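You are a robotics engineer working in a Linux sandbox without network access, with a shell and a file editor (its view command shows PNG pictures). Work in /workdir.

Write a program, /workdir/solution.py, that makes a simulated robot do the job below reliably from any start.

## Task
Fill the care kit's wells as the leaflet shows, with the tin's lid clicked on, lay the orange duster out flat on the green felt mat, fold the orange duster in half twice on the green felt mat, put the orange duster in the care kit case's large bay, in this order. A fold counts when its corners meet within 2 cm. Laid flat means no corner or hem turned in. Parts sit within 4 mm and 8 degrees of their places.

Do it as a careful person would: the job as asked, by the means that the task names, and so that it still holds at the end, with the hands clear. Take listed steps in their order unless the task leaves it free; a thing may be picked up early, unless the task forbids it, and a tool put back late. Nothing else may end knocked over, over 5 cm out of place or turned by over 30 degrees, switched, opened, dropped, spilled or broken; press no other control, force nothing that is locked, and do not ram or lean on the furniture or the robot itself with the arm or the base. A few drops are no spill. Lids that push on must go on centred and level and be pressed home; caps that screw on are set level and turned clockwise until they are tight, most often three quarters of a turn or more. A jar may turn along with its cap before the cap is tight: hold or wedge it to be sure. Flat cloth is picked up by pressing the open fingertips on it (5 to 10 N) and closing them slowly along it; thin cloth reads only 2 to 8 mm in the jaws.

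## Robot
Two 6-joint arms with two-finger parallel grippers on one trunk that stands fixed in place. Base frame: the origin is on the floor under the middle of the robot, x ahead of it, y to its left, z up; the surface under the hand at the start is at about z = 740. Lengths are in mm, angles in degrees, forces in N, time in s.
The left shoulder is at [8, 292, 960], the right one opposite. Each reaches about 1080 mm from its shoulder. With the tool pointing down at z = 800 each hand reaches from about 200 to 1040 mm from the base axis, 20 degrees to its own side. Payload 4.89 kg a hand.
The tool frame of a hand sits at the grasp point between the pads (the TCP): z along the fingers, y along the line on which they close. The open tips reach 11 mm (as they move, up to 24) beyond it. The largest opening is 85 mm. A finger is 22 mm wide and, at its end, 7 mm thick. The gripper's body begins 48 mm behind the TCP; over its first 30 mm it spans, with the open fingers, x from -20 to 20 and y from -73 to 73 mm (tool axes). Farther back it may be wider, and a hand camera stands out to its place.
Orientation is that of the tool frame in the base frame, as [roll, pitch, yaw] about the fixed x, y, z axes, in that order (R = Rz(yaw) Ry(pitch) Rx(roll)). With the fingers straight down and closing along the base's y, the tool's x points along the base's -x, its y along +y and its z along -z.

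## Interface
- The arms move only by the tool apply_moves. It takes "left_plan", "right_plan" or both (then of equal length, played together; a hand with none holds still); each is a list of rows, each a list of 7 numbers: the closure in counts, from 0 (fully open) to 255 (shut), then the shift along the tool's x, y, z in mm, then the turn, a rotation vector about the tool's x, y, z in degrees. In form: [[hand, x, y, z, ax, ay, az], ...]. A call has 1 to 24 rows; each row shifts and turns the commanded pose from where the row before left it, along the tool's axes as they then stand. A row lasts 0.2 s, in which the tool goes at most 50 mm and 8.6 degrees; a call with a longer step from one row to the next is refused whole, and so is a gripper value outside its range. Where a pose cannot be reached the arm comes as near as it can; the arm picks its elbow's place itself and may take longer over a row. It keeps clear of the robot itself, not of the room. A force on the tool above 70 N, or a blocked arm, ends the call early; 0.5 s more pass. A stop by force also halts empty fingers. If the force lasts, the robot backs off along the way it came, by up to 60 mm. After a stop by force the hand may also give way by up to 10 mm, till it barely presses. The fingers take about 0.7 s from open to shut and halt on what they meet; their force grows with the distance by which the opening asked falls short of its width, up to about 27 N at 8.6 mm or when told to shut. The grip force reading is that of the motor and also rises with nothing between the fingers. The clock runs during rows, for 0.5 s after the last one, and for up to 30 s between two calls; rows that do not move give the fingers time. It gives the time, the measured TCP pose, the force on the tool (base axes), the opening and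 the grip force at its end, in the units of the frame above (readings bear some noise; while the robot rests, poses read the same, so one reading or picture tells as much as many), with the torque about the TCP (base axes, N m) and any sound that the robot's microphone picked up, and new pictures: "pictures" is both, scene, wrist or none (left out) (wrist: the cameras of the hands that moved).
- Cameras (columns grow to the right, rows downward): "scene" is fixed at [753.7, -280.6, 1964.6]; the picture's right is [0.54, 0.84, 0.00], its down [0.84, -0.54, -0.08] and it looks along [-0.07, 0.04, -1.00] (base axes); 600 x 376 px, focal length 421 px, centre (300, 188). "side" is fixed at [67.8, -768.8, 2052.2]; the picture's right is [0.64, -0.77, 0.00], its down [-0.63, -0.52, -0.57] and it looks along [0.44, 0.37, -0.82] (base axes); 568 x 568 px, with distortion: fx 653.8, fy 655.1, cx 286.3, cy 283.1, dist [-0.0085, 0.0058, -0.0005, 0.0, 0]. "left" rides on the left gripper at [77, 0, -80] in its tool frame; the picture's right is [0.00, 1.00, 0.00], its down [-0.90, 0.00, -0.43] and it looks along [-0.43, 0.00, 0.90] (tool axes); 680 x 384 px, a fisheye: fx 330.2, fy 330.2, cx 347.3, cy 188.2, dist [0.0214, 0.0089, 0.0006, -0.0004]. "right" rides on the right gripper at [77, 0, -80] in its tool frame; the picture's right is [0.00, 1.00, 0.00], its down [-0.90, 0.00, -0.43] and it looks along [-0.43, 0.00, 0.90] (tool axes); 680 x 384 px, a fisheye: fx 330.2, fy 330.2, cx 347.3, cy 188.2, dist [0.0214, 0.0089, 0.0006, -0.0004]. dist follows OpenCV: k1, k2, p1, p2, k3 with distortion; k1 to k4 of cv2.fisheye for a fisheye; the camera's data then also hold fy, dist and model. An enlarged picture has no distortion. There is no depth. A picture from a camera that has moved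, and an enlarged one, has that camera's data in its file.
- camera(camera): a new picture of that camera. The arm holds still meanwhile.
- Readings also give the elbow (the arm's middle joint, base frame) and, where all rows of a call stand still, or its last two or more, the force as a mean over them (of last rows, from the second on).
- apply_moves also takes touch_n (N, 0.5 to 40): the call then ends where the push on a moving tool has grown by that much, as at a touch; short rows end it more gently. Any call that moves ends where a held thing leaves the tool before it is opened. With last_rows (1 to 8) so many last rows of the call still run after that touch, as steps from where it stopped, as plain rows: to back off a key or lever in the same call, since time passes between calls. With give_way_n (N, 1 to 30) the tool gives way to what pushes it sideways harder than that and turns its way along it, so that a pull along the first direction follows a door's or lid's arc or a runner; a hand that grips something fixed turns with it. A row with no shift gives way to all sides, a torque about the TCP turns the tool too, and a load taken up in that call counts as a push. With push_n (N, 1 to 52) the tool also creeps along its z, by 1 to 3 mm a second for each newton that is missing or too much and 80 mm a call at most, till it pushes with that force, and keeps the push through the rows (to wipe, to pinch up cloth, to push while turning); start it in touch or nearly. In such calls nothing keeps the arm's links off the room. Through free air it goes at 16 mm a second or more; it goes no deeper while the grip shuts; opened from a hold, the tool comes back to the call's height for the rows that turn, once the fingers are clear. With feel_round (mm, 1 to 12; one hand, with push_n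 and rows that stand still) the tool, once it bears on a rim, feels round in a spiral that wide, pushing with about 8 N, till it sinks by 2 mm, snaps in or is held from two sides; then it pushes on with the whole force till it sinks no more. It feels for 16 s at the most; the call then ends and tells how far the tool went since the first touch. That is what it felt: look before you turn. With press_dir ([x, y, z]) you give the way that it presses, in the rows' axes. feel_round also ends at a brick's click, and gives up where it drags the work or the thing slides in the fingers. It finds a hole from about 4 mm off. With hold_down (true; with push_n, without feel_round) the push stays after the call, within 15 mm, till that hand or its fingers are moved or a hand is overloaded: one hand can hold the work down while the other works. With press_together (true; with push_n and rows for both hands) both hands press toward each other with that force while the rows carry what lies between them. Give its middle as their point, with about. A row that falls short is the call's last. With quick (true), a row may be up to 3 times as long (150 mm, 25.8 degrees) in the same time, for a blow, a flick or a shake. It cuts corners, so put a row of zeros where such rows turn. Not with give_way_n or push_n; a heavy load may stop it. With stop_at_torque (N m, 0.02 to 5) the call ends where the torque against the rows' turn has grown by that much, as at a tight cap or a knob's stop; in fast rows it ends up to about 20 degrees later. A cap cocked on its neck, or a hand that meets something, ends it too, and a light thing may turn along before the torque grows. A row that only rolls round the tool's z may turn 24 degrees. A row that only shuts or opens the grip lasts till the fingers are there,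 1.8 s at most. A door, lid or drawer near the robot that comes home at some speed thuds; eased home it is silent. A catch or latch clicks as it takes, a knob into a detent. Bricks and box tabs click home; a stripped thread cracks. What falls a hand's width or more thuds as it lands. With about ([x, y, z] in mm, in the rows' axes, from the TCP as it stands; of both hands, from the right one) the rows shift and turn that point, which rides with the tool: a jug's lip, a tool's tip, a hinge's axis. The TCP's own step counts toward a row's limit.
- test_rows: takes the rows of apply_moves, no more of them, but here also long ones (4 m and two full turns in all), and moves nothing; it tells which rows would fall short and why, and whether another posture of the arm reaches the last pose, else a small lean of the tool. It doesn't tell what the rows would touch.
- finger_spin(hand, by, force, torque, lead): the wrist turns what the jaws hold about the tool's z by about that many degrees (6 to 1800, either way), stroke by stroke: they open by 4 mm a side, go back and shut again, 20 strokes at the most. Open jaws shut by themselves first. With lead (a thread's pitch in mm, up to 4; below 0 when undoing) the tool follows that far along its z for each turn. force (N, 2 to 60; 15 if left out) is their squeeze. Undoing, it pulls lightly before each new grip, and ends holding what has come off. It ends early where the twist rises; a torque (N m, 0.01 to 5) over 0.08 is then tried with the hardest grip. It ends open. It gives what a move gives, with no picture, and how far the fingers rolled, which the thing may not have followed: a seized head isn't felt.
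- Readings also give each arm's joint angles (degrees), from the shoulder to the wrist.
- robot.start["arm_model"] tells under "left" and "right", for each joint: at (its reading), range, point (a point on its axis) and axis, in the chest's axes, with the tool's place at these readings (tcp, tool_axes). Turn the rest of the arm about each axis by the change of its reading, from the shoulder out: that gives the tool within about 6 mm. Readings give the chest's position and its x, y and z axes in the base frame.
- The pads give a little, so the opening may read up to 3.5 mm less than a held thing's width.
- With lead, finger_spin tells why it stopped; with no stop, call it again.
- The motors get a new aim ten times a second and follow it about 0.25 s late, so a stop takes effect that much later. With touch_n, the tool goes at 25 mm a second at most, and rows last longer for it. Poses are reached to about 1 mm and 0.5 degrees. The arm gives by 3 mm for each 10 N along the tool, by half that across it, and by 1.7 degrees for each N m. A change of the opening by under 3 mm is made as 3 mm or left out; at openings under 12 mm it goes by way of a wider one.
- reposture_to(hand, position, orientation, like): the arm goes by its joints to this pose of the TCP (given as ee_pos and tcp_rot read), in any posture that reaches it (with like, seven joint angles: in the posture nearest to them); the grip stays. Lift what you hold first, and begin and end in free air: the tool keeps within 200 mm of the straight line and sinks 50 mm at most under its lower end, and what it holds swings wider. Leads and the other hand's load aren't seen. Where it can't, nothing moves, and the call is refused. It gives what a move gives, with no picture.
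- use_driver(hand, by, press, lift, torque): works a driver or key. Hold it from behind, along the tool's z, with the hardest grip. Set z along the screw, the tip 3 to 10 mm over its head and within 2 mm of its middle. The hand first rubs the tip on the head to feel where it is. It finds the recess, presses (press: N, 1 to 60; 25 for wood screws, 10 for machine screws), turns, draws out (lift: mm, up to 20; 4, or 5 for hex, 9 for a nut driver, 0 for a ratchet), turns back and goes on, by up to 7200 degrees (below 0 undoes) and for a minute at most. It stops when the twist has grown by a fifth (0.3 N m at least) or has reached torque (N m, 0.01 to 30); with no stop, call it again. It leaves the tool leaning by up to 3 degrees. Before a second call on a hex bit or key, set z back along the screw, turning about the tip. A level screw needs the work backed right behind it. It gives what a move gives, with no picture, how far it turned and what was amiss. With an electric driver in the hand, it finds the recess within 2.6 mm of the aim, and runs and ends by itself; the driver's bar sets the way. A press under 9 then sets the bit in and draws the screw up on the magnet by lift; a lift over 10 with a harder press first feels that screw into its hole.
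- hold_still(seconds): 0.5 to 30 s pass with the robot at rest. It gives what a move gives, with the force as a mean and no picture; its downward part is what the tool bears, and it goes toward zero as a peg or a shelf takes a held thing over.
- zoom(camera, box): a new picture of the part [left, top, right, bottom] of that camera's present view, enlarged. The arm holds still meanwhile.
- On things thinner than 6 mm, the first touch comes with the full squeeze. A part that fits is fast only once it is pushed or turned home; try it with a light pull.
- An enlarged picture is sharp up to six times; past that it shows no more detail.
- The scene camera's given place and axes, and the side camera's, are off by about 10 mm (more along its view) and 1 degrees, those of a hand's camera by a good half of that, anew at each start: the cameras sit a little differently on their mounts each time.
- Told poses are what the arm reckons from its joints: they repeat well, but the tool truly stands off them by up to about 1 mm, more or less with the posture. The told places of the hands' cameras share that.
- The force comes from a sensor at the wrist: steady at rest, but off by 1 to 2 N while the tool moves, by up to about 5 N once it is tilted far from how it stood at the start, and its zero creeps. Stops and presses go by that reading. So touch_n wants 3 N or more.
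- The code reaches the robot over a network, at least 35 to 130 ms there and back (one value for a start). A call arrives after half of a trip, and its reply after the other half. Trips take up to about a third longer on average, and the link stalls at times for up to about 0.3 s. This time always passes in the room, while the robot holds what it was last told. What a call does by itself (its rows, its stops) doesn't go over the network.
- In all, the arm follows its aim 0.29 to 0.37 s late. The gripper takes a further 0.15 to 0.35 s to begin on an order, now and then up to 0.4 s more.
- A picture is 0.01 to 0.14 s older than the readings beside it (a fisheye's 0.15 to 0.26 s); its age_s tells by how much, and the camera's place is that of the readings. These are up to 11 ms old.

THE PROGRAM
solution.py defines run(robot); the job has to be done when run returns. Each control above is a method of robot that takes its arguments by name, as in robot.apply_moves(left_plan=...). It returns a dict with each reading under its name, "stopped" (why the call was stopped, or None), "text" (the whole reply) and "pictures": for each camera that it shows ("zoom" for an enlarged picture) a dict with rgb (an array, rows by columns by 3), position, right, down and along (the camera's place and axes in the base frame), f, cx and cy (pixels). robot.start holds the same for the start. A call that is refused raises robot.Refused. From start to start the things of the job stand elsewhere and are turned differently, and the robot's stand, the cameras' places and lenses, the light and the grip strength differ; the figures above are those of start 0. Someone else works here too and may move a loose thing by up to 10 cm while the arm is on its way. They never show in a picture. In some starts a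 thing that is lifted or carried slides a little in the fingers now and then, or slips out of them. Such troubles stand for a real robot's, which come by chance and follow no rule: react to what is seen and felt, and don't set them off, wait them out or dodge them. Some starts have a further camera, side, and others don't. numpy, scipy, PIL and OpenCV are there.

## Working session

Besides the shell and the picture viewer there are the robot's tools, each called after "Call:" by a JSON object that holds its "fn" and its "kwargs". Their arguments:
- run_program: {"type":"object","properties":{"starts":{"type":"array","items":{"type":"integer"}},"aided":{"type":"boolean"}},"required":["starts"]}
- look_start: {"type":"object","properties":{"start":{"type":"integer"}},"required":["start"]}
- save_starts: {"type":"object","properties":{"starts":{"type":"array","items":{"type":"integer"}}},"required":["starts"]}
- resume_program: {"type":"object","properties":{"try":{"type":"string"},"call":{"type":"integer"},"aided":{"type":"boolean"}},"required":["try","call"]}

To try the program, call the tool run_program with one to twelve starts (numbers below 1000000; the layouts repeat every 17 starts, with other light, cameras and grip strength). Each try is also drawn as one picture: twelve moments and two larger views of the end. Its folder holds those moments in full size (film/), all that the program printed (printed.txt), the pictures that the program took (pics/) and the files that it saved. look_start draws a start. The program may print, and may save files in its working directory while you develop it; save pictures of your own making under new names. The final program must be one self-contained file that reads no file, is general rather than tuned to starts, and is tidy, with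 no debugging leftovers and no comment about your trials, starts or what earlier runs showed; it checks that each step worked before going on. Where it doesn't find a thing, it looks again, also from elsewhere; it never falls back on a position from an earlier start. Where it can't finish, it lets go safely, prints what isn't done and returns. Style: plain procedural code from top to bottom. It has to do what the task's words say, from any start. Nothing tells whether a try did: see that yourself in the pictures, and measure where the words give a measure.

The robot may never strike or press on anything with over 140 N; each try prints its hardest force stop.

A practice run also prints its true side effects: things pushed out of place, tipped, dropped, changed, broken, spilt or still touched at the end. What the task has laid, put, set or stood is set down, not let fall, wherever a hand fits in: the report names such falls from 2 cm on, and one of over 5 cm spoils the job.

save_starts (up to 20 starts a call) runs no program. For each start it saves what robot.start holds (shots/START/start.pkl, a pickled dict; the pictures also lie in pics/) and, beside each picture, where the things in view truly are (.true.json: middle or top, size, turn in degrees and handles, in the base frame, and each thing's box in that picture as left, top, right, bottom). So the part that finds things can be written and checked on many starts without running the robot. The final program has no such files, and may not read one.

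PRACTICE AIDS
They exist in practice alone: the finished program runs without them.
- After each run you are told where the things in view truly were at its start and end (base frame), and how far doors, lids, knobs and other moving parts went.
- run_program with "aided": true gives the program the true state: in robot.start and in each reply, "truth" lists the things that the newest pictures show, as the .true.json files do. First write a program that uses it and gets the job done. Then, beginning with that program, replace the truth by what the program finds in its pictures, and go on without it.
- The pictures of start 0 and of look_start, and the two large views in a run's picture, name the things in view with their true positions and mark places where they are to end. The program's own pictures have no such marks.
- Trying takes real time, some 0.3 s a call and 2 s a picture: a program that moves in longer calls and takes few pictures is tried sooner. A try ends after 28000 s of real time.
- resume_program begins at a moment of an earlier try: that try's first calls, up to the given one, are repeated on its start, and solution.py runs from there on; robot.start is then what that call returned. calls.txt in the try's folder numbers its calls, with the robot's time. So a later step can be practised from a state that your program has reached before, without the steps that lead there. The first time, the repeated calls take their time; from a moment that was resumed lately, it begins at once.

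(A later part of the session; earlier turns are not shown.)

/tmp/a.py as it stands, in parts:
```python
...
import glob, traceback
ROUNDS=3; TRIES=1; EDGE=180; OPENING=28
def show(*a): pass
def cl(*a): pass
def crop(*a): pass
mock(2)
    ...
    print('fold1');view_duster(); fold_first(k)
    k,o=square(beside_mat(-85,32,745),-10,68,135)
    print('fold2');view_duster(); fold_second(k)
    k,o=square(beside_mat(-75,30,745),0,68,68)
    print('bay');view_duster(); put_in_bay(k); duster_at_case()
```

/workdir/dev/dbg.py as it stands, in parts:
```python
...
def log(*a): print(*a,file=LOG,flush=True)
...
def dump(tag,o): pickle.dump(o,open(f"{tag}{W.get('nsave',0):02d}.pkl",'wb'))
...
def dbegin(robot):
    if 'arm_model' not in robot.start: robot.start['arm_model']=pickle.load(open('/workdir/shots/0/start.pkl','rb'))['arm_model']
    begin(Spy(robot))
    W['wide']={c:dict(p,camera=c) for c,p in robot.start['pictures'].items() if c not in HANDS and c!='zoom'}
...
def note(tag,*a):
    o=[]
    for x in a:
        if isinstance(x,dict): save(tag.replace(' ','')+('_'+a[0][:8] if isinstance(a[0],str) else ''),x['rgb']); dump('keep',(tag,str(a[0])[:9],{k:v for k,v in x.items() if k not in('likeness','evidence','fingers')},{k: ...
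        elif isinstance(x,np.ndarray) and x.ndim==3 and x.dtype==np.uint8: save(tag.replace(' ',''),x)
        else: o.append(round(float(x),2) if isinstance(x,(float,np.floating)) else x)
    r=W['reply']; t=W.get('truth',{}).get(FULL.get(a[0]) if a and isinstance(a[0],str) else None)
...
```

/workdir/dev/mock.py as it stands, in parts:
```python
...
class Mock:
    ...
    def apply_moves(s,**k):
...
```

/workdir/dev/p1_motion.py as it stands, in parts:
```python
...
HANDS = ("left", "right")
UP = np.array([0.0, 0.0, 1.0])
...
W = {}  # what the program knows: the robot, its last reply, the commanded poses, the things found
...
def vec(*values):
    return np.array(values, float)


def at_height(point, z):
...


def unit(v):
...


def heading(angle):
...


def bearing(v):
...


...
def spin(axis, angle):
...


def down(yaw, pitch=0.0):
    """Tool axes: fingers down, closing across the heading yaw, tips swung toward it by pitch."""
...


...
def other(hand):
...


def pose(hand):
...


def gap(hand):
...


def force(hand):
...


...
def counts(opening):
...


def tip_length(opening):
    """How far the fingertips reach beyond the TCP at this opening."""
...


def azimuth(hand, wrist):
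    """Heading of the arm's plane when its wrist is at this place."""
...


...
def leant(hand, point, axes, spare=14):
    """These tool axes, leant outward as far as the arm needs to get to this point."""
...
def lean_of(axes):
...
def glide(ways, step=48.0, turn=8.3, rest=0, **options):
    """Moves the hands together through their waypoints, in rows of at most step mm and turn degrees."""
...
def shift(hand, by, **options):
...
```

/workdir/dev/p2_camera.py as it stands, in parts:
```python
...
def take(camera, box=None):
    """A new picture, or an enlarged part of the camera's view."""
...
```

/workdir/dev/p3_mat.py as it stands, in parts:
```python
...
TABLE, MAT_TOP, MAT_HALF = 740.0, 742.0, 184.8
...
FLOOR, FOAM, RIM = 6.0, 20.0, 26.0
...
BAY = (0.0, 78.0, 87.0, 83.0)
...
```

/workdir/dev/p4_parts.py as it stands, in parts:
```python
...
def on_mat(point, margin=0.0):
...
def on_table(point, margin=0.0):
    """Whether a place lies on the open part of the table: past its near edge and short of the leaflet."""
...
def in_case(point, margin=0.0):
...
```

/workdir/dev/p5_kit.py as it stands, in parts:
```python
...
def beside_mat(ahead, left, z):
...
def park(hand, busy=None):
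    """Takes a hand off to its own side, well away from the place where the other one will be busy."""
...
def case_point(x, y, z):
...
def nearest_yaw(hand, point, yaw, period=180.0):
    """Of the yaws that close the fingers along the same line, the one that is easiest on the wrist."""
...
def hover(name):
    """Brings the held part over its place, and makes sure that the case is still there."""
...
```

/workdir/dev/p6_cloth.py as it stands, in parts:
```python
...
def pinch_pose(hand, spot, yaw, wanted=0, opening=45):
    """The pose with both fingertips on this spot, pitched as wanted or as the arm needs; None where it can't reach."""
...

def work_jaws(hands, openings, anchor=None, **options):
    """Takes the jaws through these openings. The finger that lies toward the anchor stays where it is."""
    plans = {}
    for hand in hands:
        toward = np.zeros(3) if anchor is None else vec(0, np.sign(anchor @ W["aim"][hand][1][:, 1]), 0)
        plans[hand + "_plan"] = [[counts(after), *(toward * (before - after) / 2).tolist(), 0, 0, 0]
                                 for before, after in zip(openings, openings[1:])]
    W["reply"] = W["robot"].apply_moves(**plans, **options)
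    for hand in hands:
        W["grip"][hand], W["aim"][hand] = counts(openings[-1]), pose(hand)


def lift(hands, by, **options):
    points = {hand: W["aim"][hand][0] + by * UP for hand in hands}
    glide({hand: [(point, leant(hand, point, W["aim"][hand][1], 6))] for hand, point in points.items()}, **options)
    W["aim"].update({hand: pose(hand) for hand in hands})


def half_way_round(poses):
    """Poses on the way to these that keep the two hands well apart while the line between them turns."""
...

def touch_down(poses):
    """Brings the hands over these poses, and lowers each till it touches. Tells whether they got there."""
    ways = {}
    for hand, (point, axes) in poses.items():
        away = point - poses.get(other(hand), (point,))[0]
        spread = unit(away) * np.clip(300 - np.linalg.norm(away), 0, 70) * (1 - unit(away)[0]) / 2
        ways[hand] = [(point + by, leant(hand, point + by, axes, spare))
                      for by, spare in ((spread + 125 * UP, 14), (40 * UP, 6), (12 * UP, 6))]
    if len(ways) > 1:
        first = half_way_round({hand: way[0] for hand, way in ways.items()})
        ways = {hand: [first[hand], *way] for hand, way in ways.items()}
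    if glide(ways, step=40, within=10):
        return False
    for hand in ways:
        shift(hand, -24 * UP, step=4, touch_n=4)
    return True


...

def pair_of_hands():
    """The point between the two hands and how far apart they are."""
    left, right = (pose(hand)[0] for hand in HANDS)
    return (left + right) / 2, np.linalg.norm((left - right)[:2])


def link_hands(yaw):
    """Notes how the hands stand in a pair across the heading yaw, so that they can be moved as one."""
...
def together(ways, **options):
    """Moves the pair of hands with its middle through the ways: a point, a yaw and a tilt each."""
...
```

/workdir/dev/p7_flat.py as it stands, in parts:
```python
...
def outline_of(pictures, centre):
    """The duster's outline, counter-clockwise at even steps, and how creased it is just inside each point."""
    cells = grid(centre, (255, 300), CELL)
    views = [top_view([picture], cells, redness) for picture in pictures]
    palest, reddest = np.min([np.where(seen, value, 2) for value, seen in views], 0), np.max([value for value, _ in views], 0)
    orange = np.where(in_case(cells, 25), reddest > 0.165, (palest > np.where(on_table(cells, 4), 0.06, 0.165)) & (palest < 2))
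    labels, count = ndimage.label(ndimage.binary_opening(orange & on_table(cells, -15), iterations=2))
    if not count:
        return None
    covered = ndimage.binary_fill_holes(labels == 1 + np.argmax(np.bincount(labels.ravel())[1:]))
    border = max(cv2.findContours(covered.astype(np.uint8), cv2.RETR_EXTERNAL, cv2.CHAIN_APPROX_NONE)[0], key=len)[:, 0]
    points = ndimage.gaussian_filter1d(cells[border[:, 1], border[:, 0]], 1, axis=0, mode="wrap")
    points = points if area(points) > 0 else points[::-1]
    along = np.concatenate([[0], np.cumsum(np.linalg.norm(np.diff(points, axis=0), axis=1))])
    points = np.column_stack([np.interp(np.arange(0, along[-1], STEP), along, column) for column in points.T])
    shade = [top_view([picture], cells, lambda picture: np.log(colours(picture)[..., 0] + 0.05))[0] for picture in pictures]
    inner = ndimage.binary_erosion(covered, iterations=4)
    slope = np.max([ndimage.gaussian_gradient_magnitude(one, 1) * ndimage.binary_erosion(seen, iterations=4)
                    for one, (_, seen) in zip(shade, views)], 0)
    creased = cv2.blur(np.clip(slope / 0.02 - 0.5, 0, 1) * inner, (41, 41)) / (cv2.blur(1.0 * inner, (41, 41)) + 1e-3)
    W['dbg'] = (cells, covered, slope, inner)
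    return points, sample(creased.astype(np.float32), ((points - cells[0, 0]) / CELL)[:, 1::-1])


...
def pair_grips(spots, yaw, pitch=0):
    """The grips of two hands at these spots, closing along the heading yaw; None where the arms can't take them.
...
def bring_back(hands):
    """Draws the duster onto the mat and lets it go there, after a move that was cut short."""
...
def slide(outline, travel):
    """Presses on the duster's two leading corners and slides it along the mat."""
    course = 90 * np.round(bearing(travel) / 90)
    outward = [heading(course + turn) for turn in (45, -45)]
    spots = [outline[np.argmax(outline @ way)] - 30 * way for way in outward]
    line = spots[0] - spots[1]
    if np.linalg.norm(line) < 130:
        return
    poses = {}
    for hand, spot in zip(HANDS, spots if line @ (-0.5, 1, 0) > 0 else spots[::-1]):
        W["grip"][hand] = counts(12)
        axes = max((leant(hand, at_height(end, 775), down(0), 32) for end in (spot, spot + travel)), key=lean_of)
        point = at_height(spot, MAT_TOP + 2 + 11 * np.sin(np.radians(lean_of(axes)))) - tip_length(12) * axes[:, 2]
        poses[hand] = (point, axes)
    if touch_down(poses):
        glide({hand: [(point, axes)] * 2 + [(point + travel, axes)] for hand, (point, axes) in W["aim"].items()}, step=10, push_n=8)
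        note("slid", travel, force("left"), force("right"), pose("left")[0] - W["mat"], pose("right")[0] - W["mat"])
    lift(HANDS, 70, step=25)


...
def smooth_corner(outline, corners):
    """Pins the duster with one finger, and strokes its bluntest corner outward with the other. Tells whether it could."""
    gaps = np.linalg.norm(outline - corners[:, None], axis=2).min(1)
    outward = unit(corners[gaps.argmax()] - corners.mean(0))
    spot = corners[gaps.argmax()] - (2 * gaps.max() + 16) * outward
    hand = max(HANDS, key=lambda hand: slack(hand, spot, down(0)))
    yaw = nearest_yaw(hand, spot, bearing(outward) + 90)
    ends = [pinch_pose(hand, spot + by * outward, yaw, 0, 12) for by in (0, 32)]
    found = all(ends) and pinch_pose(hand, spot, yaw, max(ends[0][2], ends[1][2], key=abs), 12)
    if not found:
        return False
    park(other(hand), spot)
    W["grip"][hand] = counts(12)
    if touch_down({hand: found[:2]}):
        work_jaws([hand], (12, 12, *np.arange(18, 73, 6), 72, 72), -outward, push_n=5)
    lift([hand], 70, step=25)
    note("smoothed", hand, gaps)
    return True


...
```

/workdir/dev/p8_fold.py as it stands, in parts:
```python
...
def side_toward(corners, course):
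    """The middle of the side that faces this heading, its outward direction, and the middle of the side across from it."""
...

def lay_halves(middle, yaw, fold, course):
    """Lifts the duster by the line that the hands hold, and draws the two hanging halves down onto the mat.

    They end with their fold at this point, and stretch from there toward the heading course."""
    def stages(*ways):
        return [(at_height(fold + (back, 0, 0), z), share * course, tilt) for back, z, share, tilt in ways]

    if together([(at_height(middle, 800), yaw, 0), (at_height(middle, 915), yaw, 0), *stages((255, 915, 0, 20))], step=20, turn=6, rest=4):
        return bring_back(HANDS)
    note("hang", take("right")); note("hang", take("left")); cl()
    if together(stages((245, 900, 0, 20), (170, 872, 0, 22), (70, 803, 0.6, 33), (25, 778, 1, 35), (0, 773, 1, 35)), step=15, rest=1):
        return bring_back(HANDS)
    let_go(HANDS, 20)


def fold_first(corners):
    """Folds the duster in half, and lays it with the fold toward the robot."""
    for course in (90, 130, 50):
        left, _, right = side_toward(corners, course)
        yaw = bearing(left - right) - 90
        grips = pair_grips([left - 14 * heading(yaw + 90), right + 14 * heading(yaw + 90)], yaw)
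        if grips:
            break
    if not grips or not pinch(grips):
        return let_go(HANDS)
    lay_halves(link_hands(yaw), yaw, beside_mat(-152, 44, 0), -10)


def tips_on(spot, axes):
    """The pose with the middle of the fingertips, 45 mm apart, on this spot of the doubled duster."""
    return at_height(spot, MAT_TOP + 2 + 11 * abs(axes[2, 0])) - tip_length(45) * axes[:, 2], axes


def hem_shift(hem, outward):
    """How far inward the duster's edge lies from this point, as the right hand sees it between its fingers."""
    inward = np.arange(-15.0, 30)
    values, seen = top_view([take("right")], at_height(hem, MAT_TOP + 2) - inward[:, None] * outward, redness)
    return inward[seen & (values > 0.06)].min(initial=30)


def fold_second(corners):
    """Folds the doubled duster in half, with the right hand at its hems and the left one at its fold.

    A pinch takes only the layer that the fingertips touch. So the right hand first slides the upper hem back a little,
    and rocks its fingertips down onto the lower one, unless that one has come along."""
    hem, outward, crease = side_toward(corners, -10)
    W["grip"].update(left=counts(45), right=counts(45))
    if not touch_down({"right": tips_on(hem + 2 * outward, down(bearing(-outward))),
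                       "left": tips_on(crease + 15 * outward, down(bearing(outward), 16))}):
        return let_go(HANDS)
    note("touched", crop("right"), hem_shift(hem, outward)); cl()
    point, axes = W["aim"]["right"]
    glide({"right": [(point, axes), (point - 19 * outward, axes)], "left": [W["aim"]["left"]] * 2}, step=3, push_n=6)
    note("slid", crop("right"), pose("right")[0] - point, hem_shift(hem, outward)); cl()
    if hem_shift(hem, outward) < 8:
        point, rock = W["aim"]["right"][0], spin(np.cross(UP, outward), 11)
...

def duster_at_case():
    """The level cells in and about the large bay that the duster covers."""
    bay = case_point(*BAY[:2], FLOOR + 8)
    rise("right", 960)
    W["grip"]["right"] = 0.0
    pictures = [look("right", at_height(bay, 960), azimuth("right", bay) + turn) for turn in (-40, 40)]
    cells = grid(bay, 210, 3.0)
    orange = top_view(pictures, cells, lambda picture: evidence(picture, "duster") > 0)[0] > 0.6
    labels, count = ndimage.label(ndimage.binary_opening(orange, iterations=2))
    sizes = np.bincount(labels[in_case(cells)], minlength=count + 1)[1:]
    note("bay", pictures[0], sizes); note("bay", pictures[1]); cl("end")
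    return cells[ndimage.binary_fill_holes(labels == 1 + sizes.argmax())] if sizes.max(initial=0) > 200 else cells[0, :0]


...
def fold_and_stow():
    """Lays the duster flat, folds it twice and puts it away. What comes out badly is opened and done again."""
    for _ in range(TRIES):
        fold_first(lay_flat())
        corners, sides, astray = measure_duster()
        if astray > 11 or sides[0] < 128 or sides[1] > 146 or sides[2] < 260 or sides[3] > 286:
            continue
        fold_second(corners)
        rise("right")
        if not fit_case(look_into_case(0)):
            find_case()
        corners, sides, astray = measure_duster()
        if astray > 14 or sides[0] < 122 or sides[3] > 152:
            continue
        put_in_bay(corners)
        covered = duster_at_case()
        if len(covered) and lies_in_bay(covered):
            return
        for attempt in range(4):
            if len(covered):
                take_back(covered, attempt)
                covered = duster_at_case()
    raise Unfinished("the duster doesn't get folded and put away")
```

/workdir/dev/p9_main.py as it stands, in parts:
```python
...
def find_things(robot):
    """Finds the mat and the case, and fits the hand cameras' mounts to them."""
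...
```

View /workdir/pics/a.png

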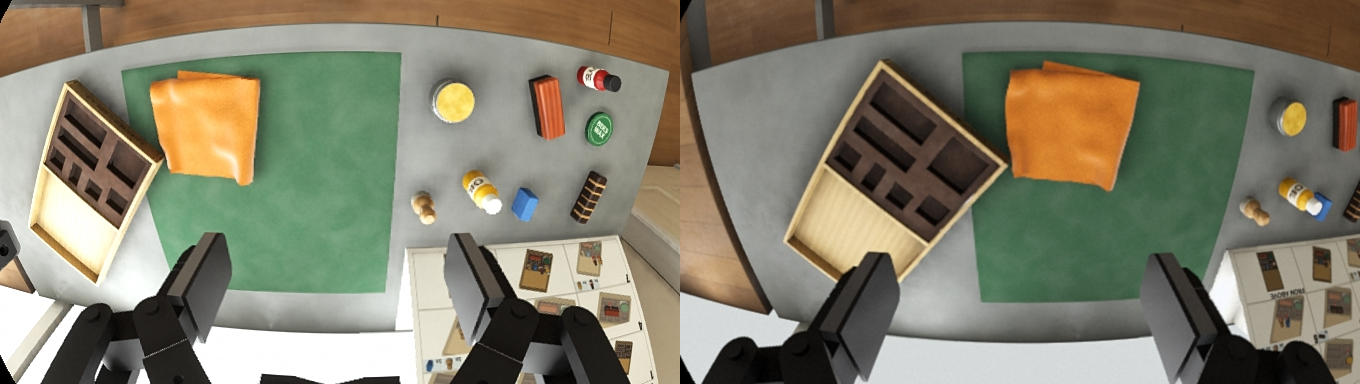

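```bash
cd /workdir/dev; python3 - <<'E'
s=open('p6_cloth.py').read()
def sub(s,a,b,new):
    i=s.index(a); j=s.index(b,i); return s[:i]+new+s[j:]
s=sub(s,'def work_jaws','def lift(','''def tips_on(spot, axes, opening, up):
    """The pose with the fingertips, this far apart, so many mm over a spot of the mat."""
    return at_height(spot, MAT_TOP + up + 11 * abs(axes[2, 0])) - tip_length(opening) * axes[:, 2], axes


def work_jaws(openings, anchor=None, delay=0, **options):
    """Takes each hand's jaws through its openings. The finger that lies toward the anchor stays where it is.

    With delay, the arm waits so many rows for the fingers, and sinks as their tips draw back."""
    plans = {}
    for hand, gaps in openings.items():
        toward = 0 if anchor is None else np.sign(anchor @ W["aim"][hand][1][:, 1])
        late = [gaps[0]] * delay + list(gaps)
        plans[hand + "_plan"] = [[counts(opening), 0, float(toward * (was - now) / 2), bool(delay) * (tip_length(was) - tip_length(now)), 0, 0, 0]
                                 for opening, was, now in zip(gaps[1:], late, late[1:])]
    W["reply"] = W["robot"].apply_moves(**plans, **options)
    for hand, gaps in openings.items():
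        W["grip"][hand], W["aim"][hand] = counts(gaps[-1]), pose(hand)


''')
s=sub(s,'def touch_down','def pair_of_hands','''def hover(poses):
    """Brings the hands just over these poses. Tells whether they got there."""
    ways = {}
    for hand, (point, axes) in poses.items():
        away = point - poses.get(other(hand), (point,))[0]
        spread = unit(away) * np.clip(300 - np.linalg.norm(away), 0, 70) * (1 - unit(away)[0]) / 2
        ways[hand] = [(point + by, leant(hand, point + by, axes, spare))
                      for by, spare in ((spread + 125 * UP, 14), (40 * UP, 6), (12 * UP, 6))]
    if len(ways) > 1:
        first = half_way_round({hand: way[0] for hand, way in ways.items()})
        ways = {hand: [first[hand], *way] for hand, way in ways.items()}
    return not glide(ways, step=40, within=10)


def touch_down(hands):
    for hand in hands:
        shift(hand, -24 * UP, step=4, touch_n=4)


def gather(openings, anchor, newtons):
    """Presses the open fingertips on the cloth and closes them slowly along it. Tells whether each hand has some."""
    touch_down(openings)
    note("down", *[(W["reply"][hand + "_torque"], force(hand), pose(hand)[0][2].round(1)) for hand in openings])
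    for _ in range(3):
        widest = max(openings.values())
        closing = (widest, widest, *np.arange(widest, 11, -6), 0, 0, 0, 0)
        work_jaws({hand: np.minimum(closing, opening) for hand, opening in openings.items()}, anchor, push_n=newtons)
        if not W["reply"]["stopped"]:
            break
        note("gather stopped")
        openings = {hand: gap(hand) for hand in openings}
    note("gathered", *[(hand, (pose(hand)[0] - W["mat"]).round().tolist(), round(lean_of(pose(hand)[1]))) for hand in openings])
    lift(openings, 10, step=4)
    return all(gap(hand) > 0.7 for hand in openings)


def pinch(grips, anchor=None, opening=45):
    """Pinches up the cloth's top layer, at a spot, yaw and pitch for each hand. Tells whether each hand has cloth."""
    W["grip"].update({hand: counts(opening) for hand in grips})
    poses = {hand: pinch_pose(hand, *grip, opening)[:2] for hand, grip in grips.items()}
    return hover(poses) and gather(dict.fromkeys(grips, opening), anchor, 7)


def catch(grips, outward, roll):
    """Takes all the layers at an edge, with a point on it, tool axes and an opening for each hand.

    The inner finger pins the layers, and the outer one, rolled down onto the mat, sweeps their edge up against it."""
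    poses = {}
    for hand, (edge, axes, opening) in grips.items():
        W["grip"][hand] = counts(opening)
        poses[hand] = tips_on(edge - (opening / 2 - 5) * outward, spin(np.cross(UP, outward), roll) @ axes, opening, 3)
    return hover(poses) and gather({hand: grip[2] for hand, grip in grips.items()}, -outward, 12)


def stroke(hands, outward, length):
    """Pins the cloth with the inner fingertip, and strokes it outward with the other one."""
    touch_down(hands)
    gaps = (12, 12, 12, *np.linspace(18, length, 12), length, length)
    work_jaws(dict.fromkeys(hands, gaps), -outward, 1, push_n=6)


def let_go(hands, opening=45):
    """Opens the jaws and draws the hands back off the cloth."""
    work_jaws(dict.fromkeys(hands, np.linspace(0, opening, 4)))
    ways = {}
    for hand in hands:
        point, axes = W["aim"][hand]
        ways[hand] = [(point - 30 * axes[:, 2] + up * UP, axes) for up in (0, 40)]
    glide(ways, step=20)
    W["aim"].update({hand: pose(hand) for hand in hands})


''')
open('p6_cloth.py','w').write(s)

s=open('p7_flat.py').read()
s=s.replace('''    orange = np.where(in_case(cells, 25), reddest > 0.165, (palest > np.where(on_table(cells, 4), 0.06, 0.165)) & (palest < 2))
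''','''    least = np.where(on_mat(cells, -5) & (reddest > 0.17), -0.01, np.where(on_table(cells, 4), 0.06, 0.165))
    orange = np.where(in_case(cells, 25), reddest > 0.165, (palest > least) & (palest < 2))
''')
s=s.replace('''        point = at_height(spot, MAT_TOP + 2 + 11 * np.sin(np.radians(lean_of(axes)))) - tip_length(12) * axes[:, 2]
        poses[hand] = (point, axes)
    if touch_down(poses):
''','''        poses[hand] = tips_on(spot, axes, 12, 2 + 9 * abs(axes[2, 1]))
    if hover(poses):
        touch_down(HANDS)
''')
s=s.replace('''    if touch_down({hand: found[:2]}):
        work_jaws([hand], (12, 12, *np.arange(18, 73, 6), 72, 72), -outward, push_n=5)
''','''    if hover({hand: found[:2]}):
        stroke([hand], outward, 72)
''')
open('p7_flat.py','w').write(s)

s=open('p8_fold.py').read()
s=sub(s,'def lay_halves','def duster_at_case','''def fold_first(corners):
    """Lifts the duster by its middle line, and draws the two hanging halves down onto the mat, the fold toward the robot."""
    for course in (90, 130, 50):
        left, _, right = side_toward(corners, course)
        yaw = bearing(left - right) - 90
        grips = pair_grips([left - 14 * heading(yaw + 90), right + 14 * heading(yaw + 90)], yaw)
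        if grips:
            break
    if not grips or not pinch(grips):
        return let_go(HANDS)
    middle, fold = link_hands(yaw), beside_mat(max(-152, 455 - W["mat"][0]), 42, 0)
    ways = [(at_height(fold + (back, 0, 0), z), 0, tilt)
            for back, z, tilt in ((255, 915, 20), (245, 900, 20), (170, 872, 22), (70, 803, 33), (25, 778, 35), (0, 773, 35))]
    if (together([(at_height(middle, 800), yaw, 0), (at_height(middle, 915), yaw, 0), ways[0]], step=20, turn=6, rest=4)
            or together(ways[1:], step=15, rest=1)):
        return bring_back(HANDS)
    let_go(HANDS, 20)


def fold_second(corners):
    """Turns the doubled duster's right end over onto its left one, the right hand at the hems and the left at the fold."""
    end, outward, goal = side_toward(corners, -90)
    course, hemward = unit(goal - end), side_toward(corners, 0)[1]
    axes = {"left": down(bearing(hemward), 28), "right": down(bearing(-hemward), 2)}
    edge = {"left": end - 45 * hemward, "right": end + 53 * hemward}
    if not catch({hand: (edge[hand], axes[hand], opening) for hand, opening in zip(HANDS, (24, 50))}, outward, 1.7):
        return let_go(HANDS)
    note("caught", big("right")); cl()
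    length = np.linalg.norm(goal - end)
    held = {hand: (pose(hand)[0] + tip_length(0) * pose(hand)[1][:, 2] - edge[hand]) @ course for hand in HANDS}
    log("held", held)

    def stage(hand, along, up, roll=0):
        turned = spin(np.cross(UP, course), roll) @ axes[hand]
        point, _ = tips_on(edge[hand] + along * course + 2 * along / length * hemward, turned, 0, up)
        return point, leant(hand, point, turned)

    arcs = {hand: [stage(hand, length / 2 + ahead * (length / 2 - held[hand] - 6), 8 + up * (length / 2 - held[hand]))
                   for ahead, up in ((-0.6, 0.5), (0, 0.8), (0.55, 0.55), (0.88, 0.2), (1, 0))] for hand in HANDS}
    if glide(arcs, step=12, rest=1):
        return bring_back(HANDS)
    note("laid", big("right")); cl()
    for hands in STROKES:
        work_jaws(dict.fromkeys(hands, (0, 20, 40, 50, 50)), -course)
        glide({hand: [stage(hand, length - held[hand] + 25, 18), stage(hand, length - held[hand] + 35, 40)] for hand in hands}, step=12)
        note("opened", big(hands[-1])); cl()
        if "right" in hands:
            W["grip"].update(dict.fromkeys(hands, counts(12)))
            glide({hand: [stage(hand, length - 82, up, {"left": -6, "right": -2}[hand]) for up in (40, 40, 15)] for hand in hands}, step=25)
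            stroke(hands, course, 85)
            note("stroked", big("right")); cl()
    note("end", big("left"))
    lift(HANDS, 70, step=25)


def put_in_bay(corners):
    """Takes the folded duster by an edge, and draws it over the case's rim into the large bay."""
    edge, outward, _ = side_toward(corners, EDGE)
    bay = case_point(*BAY[:2], FLOOR)
    course = min(W["case"][3] + vec(0, 180), key=lambda course: heading(course) @ (bay - W["base"]["right"]))
    last = nearest_yaw("right", bay, W["case"][3] - 90, 360)
    last = last if abs(last - azimuth("right", bay)) < 155 else nearest_yaw("right", bay, last)
    first = nearest_yaw("right", edge, bearing(outward) + 90)

    def stage(tips, yaw, tilt=0):
        axes = leant("right", tips + tip_length(0) * UP, spin(heading(course + 90), tilt) @ down(yaw))
        return tips - tip_length(0) * axes[:, 2], axes

    def lay(*ways):
        return {"right": [stage(bay + ahead * heading(course) + up * UP, last, tilt) for ahead, up, tilt in ways]}

    park("left")
    if not catch({"right": (edge, down(first), 40)}, outward, 2.5):
        return let_go(["right"], 40)
    note("edge caught", big("right"), "inner finger leads", heading(course) @ spin(UP, last - first) @ -outward); cl()
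    peel = [stage(edge - inward * outward + up * UP, first) for inward, up in ((55, 45), (115, 105), (115, 220))]
    if glide({"right": peel}, step=15) or glide(lay((-135, 220, 10), (-135, 125, 15)), step=25, rest=3):
        return bring_back(["right"])
    note("over bay", big("right")); cl()
    glide(lay((-128, 110, 15), (-65, 98, 18), (-10, 62, 25), (25, 32, 30), (42, 17, 30)), step=12, rest=1)
    note("in bay", big("right")); cl()
    let_go(["right"], 20)


''')
s=s.replace('''        if astray > 14 or sides[0] < 122 or sides[3] > 152:
            continue
''','''        if astray > 40 or sides[0] < 110 or sides[3] > 165:
            continue
''')
open('p8_fold.py','w').write(s)
E
cat >> dbg.py <<'E'
def big(h): return take(h,[170,60,520,384])
E
cat > c1.py <<'E'
ROUNDS=10; TRIES=1
import os
def variant(tag):
    for k in range(100):
        try:
            os.mkdir(f'/workdir/dev/var/{tag}{k}'); return k
        except FileExistsError: pass
put0=put_in_bay; fold0=fold_second
def put_in_bay(corners):
    global EDGE
    EDGE=(180,-90)[variant('e')//2%2]; log('EDGE',EDGE); put0(corners)
def fold_second(corners):
    global STROKES
    STROKES=([HANDS],[("right",),("left",)])[variant('s')%2]; log('STROKES',STROKES); fold0(corners)
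def take_back(*a): pass
def run(robot):
    dbegin(robot); log('wall',time.strftime('%X'))
    try:
        find_things(robot)
        dump('W',{k:W[k] for k in('case','mount','gain','mat','mat place')})
        fold_and_stow()
        log('ALL DONE')
    except Unfinished as e: log('UNFINISHED',e)
    except Exception:
        import traceback; log(traceback.format_exc())
    log('wall',time.strftime('%X'))
E
sed -i 's/for attempt in range(4):/for attempt in range(BACKS):/' p8_fold.py; sed -i 's/^ROUNDS=10; TRIES=1/ROUNDS=10; TRIES=1; BACKS=0/' c1.py
grep -n 'work_jaws\|touch_down' p[0-57-9]*.py; cat off.py | head; sed -i 's/ROUNDS=3; TRIES=1; EDGE=180; OPENING=28/ROUNDS=3; TRIES=1; EDGE=180; STROKES=[("right",),("left",)]/; s/^def crop(\*a): pass/def big(*a): pass/; s/square(beside_mat(-85,32,745),-10,68,135)/square(beside_mat(max(-85,522-W["mat"][0]),42,745),0,68,135)/; s/square(beside_mat(-75,30,745),0,68,68)/square(beside_mat(-85,110,745),0,68,68)/' /tmp/a.py; timeout 500 python3 /tmp/a.py 2>&1 | tail -70 | cut -c1-150
```

```text
p7_flat.py:208:        touch_down(HANDS)
p8_fold.py:55:        work_jaws(dict.fromkeys(hands, (0, 20, 40, 50, 50)), -course)
import sys,pickle,glob,json,time
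for f in sorted(glob.glob('/workdir/dev/p[0-9]*.py')): exec(open(f).read())
from PIL import Image
np.set_printoptions(suppress=True,linewidth=200,precision=2)
W['mount']={}; W['gain']={}
STARTS=[17,2,3,4,5,8,9,11,12,13,14,24]
def load(s): return pickle.load(open(f'/workdir/runs/009_start{s}/data.pkl','rb'))
def loadcal(s):
    W.update(pickle.load(open(f'/workdir/dev/cal{s}.pkl','rb'))); return load(s)
def montage(ims,cols,out,scale=1):
020_start0 [ 719.9 -180.7  742. ] 0.29 -0.64
REACH left [-29. -51.  13.] 2
REACH left [-27. -58.  13.] -5
REACH left [-27. -58.  13.] -5
REACH left [-27. -58.  13.] -5
REACH left [-27. -58.  13.] -5
REACH left [-27. -58.  16.] 0
smooth True smooth True smooth True smooth True fold1
fold2
bay
020_start1 [520.2  20.1 742. ] 0.37 -0.1
smooth True smooth True smooth True smooth True fold1
fold2
bay
020_start10 [ 769.6 -129.5  742. ] 0.42 0.21
smooth True smooth True smooth True smooth True fold1
fold2
bay
020_start13 [869.5 -28.9 742. ] 0.56 0.73
smooth True smooth True smooth True smooth True fold1
fold2
REACH right [-30. 151.  34.] 2
REACH right [-30. 151.  34.] 2
REACH right [-30. 122.  10.] 3
REACH right [-30. 125.   8.] 1
REACH right [-30. 128.   6.] -1
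REACH right [-30. 131.   4.] -2
REACH right [-30. 131.   4.] -2
REACH right [-30. 131.  27.] 2
bay
020_start15 [669.9 -79.4 742. ] 0.36 -0.41
smooth True smooth True smooth True smooth True fold1
fold2
bay
020_start2 [ 720.4 -129.8  742. ] 0.37 -0.37
smooth True smooth True smooth True smooth True fold1
fold2
bay
020_start3 [ 720.4 -230.   742. ] 0.35 0.45
smooth True smooth True smooth True smooth True fold1
fold2
bay
020_start4 [ 870.3 -178.8  742. ] 0.26 -0.78
smooth False smooth True smooth True smooth True fold1
fold2
bay
020_start5 [769.3 -81.  742. ] 0.3 -0.72
smooth True smooth True smooth True smooth True fold1
fold2
bay
020_start6 [671.5 -31.6 742. ] 0.34 0.05
smooth True smooth True smooth True smooth True fold1
fold2
bay
020_start7 [819.9 -80.3 742. ] 0.47 -0.06
smooth True smooth True smooth True smooth True fold1
fold2
bay
020_start9 [ 770.1 -179.5  742. ] 0.46 0.44
smooth True smooth True smooth True smooth True fold1
fold2
bay
```

```bash
cd /workdir/runs; cut -c1-190 048_start1/log.txt | grep -v cloth | head -70; grep -h -B1 -A1 'force' 048_start1/calls.txt | head
```

```text
wall 03:49:40
[56/31 #20] case 0.9 [0.7 1.6 0.  0.3] |  | gap 85.1 85.1
[59/33 #22] case 0.88 [-0.4  1.1  0.   0. ] |  | gap 85.1 85.1
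[87/48 #32] flat? 0.22 [143.5  68.2 145.2 174.6] 15.68 |  | gap 85.1 85.1
[87/48 #32] hem -0.88 |  | gap 85.1 85.1
[87/48 #32] corner left 0.53 |  | gap 85.1 85.1
[104/55 #35] down ([-0.09, -0.01, 0.02], array([-0.2,  0.8,  2.5]), np.float64(765.7)) | stopped in row 5 (left hand): the force on the too | gap 45.5 85.1
[147/63 #36] gathered ('left', [-65.0, 10.0, 26.0], 0) |  | gap 6.8 85.1
[271/84 #46] flat? 0.23 [133.9  66.  233.  156.8] 13.79 |  | gap 85.1 85.1
[271/84 #46] hem -0.86 |  | gap 85.1 85.1
[271/84 #46] corner left 0.31 |  | gap 85.1 85.1
[288/92 #49] down ([-0.06, -0.13, 0.0], array([-1.1,  0. ,  1.7]), np.float64(765.2)) | stopped in row 6 (left hand): the force on the too | gap 45.2 85.1
[312/96 #50] gathered ('left', [-39.0, 50.0, 26.0], 0) |  | gap 7.2 85.1
[395/115 #60] flat? 0.38 [231.8  52.8 327.3 169.4] 25.03 |  | gap 85.1 85.1
[395/115 #60] hem -0.32 |  | gap 85.1 85.1
[415/122 #63] down ([-0.04, -0.07, 0.03], array([-0.3,  0.5,  0.7]), np.float64(765.8)) ([-0.03, 0.06, 0.01], array([ 0.2, -0.3,  1. ]), np.float64(765.7)) | stopped in row 5 (right hand): t
[436/125 #64] gathered ('left', [-169.0, 49.0, 26.0], 0) ('right', [61.0, -20.0, 26.0], 0) |  | gap 2.3 2.0
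[485/132 #67] stretch 72.89 -1.0 240.36 261.9 | stopped in row 6 (right hand): the force on the to | gap 2.3 2.0
[568/143 #72] ahead 1072 |  | gap 2.3 2.0
[608/154 #79] flat? 0.28 [182.2 222.4 475.9 826.3] 486.45 |  | gap 85.1 85.1
[608/154 #79] hem -0.44 |  | gap 85.1 85.1
[608/154 #79] corner left 0.67 |  | gap 85.1 85.1
[620/160 #82] down ([0.0, -0.13, 0.02], array([-0.8,  0.3,  1.8]), np.float64(765.6)) | stopped in row 5 (left hand): the force on the too | gap 45.2 85.1
[641/164 #83] gathered ('left', [-67.0, 26.0, 26.0], 0) |  | gap 1.6 85.1
[733/187 #93] flat? 0.45 [406.6 216.   88.2 206. ] 68.78 |  | gap 84.8 85.1
[733/187 #93] hem -0.64 |  | gap 84.8 85.1
[753/194 #96] down ([-0.16, 0.02, 0.01], array([0. , 1.1, 1.1]), np.float64(765.6)) ([-0.07, 0.01, 0.0], array([-0.1,  0.1,  1.5]), np.float64(765.4)) | stopped in row 5 (right hand): the fo
[772/196 #97] gathered ('left', [-177.0, -7.0, 26.0], 1) ('right', [48.0, -15.0, 27.0], 0) |  | gap 1.6 6.8
[818/205 #100] stretch 88.12 1.0 225.52 271.4 | stopped in row 9 (right hand): the force on the to | gap 1.6 2.0
[879/216 #105] ahead 16448 |  | gap 1.6 2.0
[911/226 #112] flat? 0.61 [298.8 229.6 268.5 104.6] 9.08 |  | gap 84.8 84.8
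[911/226 #112] hem 0.67 |  | gap 84.8 84.8
[929/233 #115] down ([-0.03, -0.15, 0.0], array([-1.3,  0.4,  0.5]), np.float64(765.1)) ([0.01, -0.05, 0.01], array([-0.8, -0.5,  1.5]), np.float64(765.3)) | stopped in row 6 (right hand): t
[947/236 #116] gathered ('left', [-127.0, 183.0, 26.0], 0) ('right', [-14.0, -30.0, 26.0], 0) |  | gap 2.3 9.2
[979/242 #119] stretch 27.53 -1.0 239.56 253.0 | stopped in row 5 (left hand): the force on the too | gap 2.3 8.5
[1035/253 #124] ahead 31008 |  | gap 2.3 8.5
[1081/271 #135] slid [143.5  -3.2   0. ] [-0.8 -1.1  3.2] [ 1.  -0.5  1.3] [-54.7 138.9  25.4] [-49.5 -82.1  25.7] | stopped in row 6 (left hand): the force on the too | gap 12.1 12.4
[1095/276 #140] flat? 0.68 [273.5 190.5 266.8 176.9] 3.58 |  | gap 85.1 84.8
[1095/276 #140] hem 1.52 |  | gap 85.1 84.8
[1110/284 #143] down ([-0.08, -0.16, 0.01], array([-1.2,  0.6,  0.7]), np.float64(765.3)) ([-0.03, -0.08, 0.0], array([-0.9,  0. ,  0.5]), np.float64(765.1)) | stopped in row 6 (right hand):
[1121/287 #144] gathered ('left', [-93.0, 150.0, 26.0], 0) ('right', [-80.0, -91.0, 25.0], 0) |  | gap 9.2 2.3
[1160/292 #147] stretch 3.23 -1.0 241.15 250.11 | stopped in row 5 (right hand): the force on the to | gap 9.2 2.3
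[1240/303 #152] ahead 30768 |  | gap 9.2 2.3
[1315/322 #163] slid [131.5 -10.3   0. ] [-0.6  1.3  0.1] [ 0.  -0.2  2.9] [-47.7 152.6  25.9] [-33.2 -75.6  25.4] | stopped in row 6 (left hand): the force on the too | gap 12.8 12.4
[1333/326 #168] flat? 0.75 [272.5 213.6 275.3 186.7] 8.51 |  | gap 84.8 85.1
[1334/326 #168] hem 1.32 |  | gap 84.8 85.1
[1355/334 #171] down ([0.02, 0.0, 0.02], array([ 0. , -0.2,  0.6]), np.float64(765.5)) ([0.0, -0.1, 0.0], array([-1.1, -0.3,  1.3]), np.float64(765.2)) | stopped in row 5 (right hand): the f
[1372/337 #172] gathered ('left', [-88.0, 157.0, 25.0], 0) ('right', [-62.0, -90.0, 26.0], 0) |  | gap 2.0 9.2
[1405/342 #175] stretch 5.86 -1.0 249.73 252.61 | stopped in row 4 (right hand): the force on the to | gap 2.0 9.2
[1482/353 #180] ahead 34176 |  | gap 2.0 9.2
[1556/372 #191] slid [140.5 -14.    0. ] [-1.6  0.3  1.7] [-0.3  0.1  2.6] [-59.8 154.2  25.5] [-50.9 -69.6  25.4] | stopped in row 5 (left hand): the force on the too | gap 11.5 12.1
[1574/376 #196] flat? 0.69 [273.2 192.1 274.9 177.6] 3.82 |  | gap 84.8 85.1
[1574/376 #196] hem 1.26 |  | gap 84.8 85.1
[1595/384 #199] down ([-0.05, -0.12, 0.03], array([-0.8,  0.3,  0.3]), np.float64(765.4)) ([-0.01, -0.05, 0.0], array([-0.5,  0. ,  0.9]), np.float64(765.0)) | stopped in row 6 (right hand):
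[1620/388 #200] gathered ('left', [-96.0, 162.0, 26.0], 0) ('right', [-80.0, -81.0, 25.0], 0) |  | gap 10.1 2.3
[1659/393 #203] stretch 3.41 -1.0 244.48 245.7 | stopped in row 3 (right hand): the force on the to | gap 10.1 2.3
[1732/404 #208] ahead 32064 |  | gap 10.1 2.3
[1801/422 #219] slid [130.5 -14.    0. ] [-0.9  0.   0.9] [ 0.8 -0.3  1. ] [-62.7 159.1  25.7] [-46.5 -69.   25.7] | stopped in row 4 (left hand): the force on the too | gap 12.4 12.4
[1820/426 #224] flat? 0.72 [273.4 202.3 275.5 181.6] 5.74 |  | gap 85.1 85.1
[1820/426 #224] hem 1.37 |  | gap 85.1 85.1
[1842/434 #227] down ([-0.04, -0.16, 0.02], array([-1.1,  0.4,  0.3]), np.float64(765.1)) ([0.0, 0.01, 0.01], array([-0.3, -0.2,  1. ]), np.float64(765.1)) | stopped in row 6 (right hand): t
[1858/437 #228] gathered ('left', [-92.0, 165.0, 25.0], 0) ('right', [-74.0, -82.0, 25.0], 0) |  | gap 2.0 9.5
[1891/442 #231] stretch 4.52 -1.0 247.09 247.51 | stopped in row 3 (left hand): the force on the too | gap 2.0 9.5
[1963/453 #236] ahead 32848 |  | gap 2.0 9.5
[2035/472 #247] slid [143.5 -14.8   0. ] [-0.1  0.   0.4] [-0.3 -0.5  3.1] [-74.8 162.8  25.8] [-53.6 -65.4  25.5] | stopped in row 5 (left hand): the force on the too | gap 12.8 12.4
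[2052/476 #252] flat? 0.68 [275.5 188.5 276.8 173. ] 5.21 |  | gap 85.1 85.1
[2052/476 #252] hem 1.13 |  | gap 85.1 85.1
[2074/484 #255] down ([0.0, -0.11, 0.03], array([-0.9,  0.3,  0.4]), np.float64(765.3)) ([0.0, -0.04, 0.01], array([-0.5, -0.2,  1.2]), np.float64(765.2)) | stopped in row 5 (right hand): th
[2095/487 #256] gathered ('left', [-104.0, 168.0, 25.0], 0) ('right', [-84.0, -77.0, 27.0], 1) |  | gap 9.5 7.2
[2133/493 #259] stretch 4.78 -1.0 246.56 246.6 | stopped in row 3 (left hand): the force on the too | gap 9.5 2.0
```

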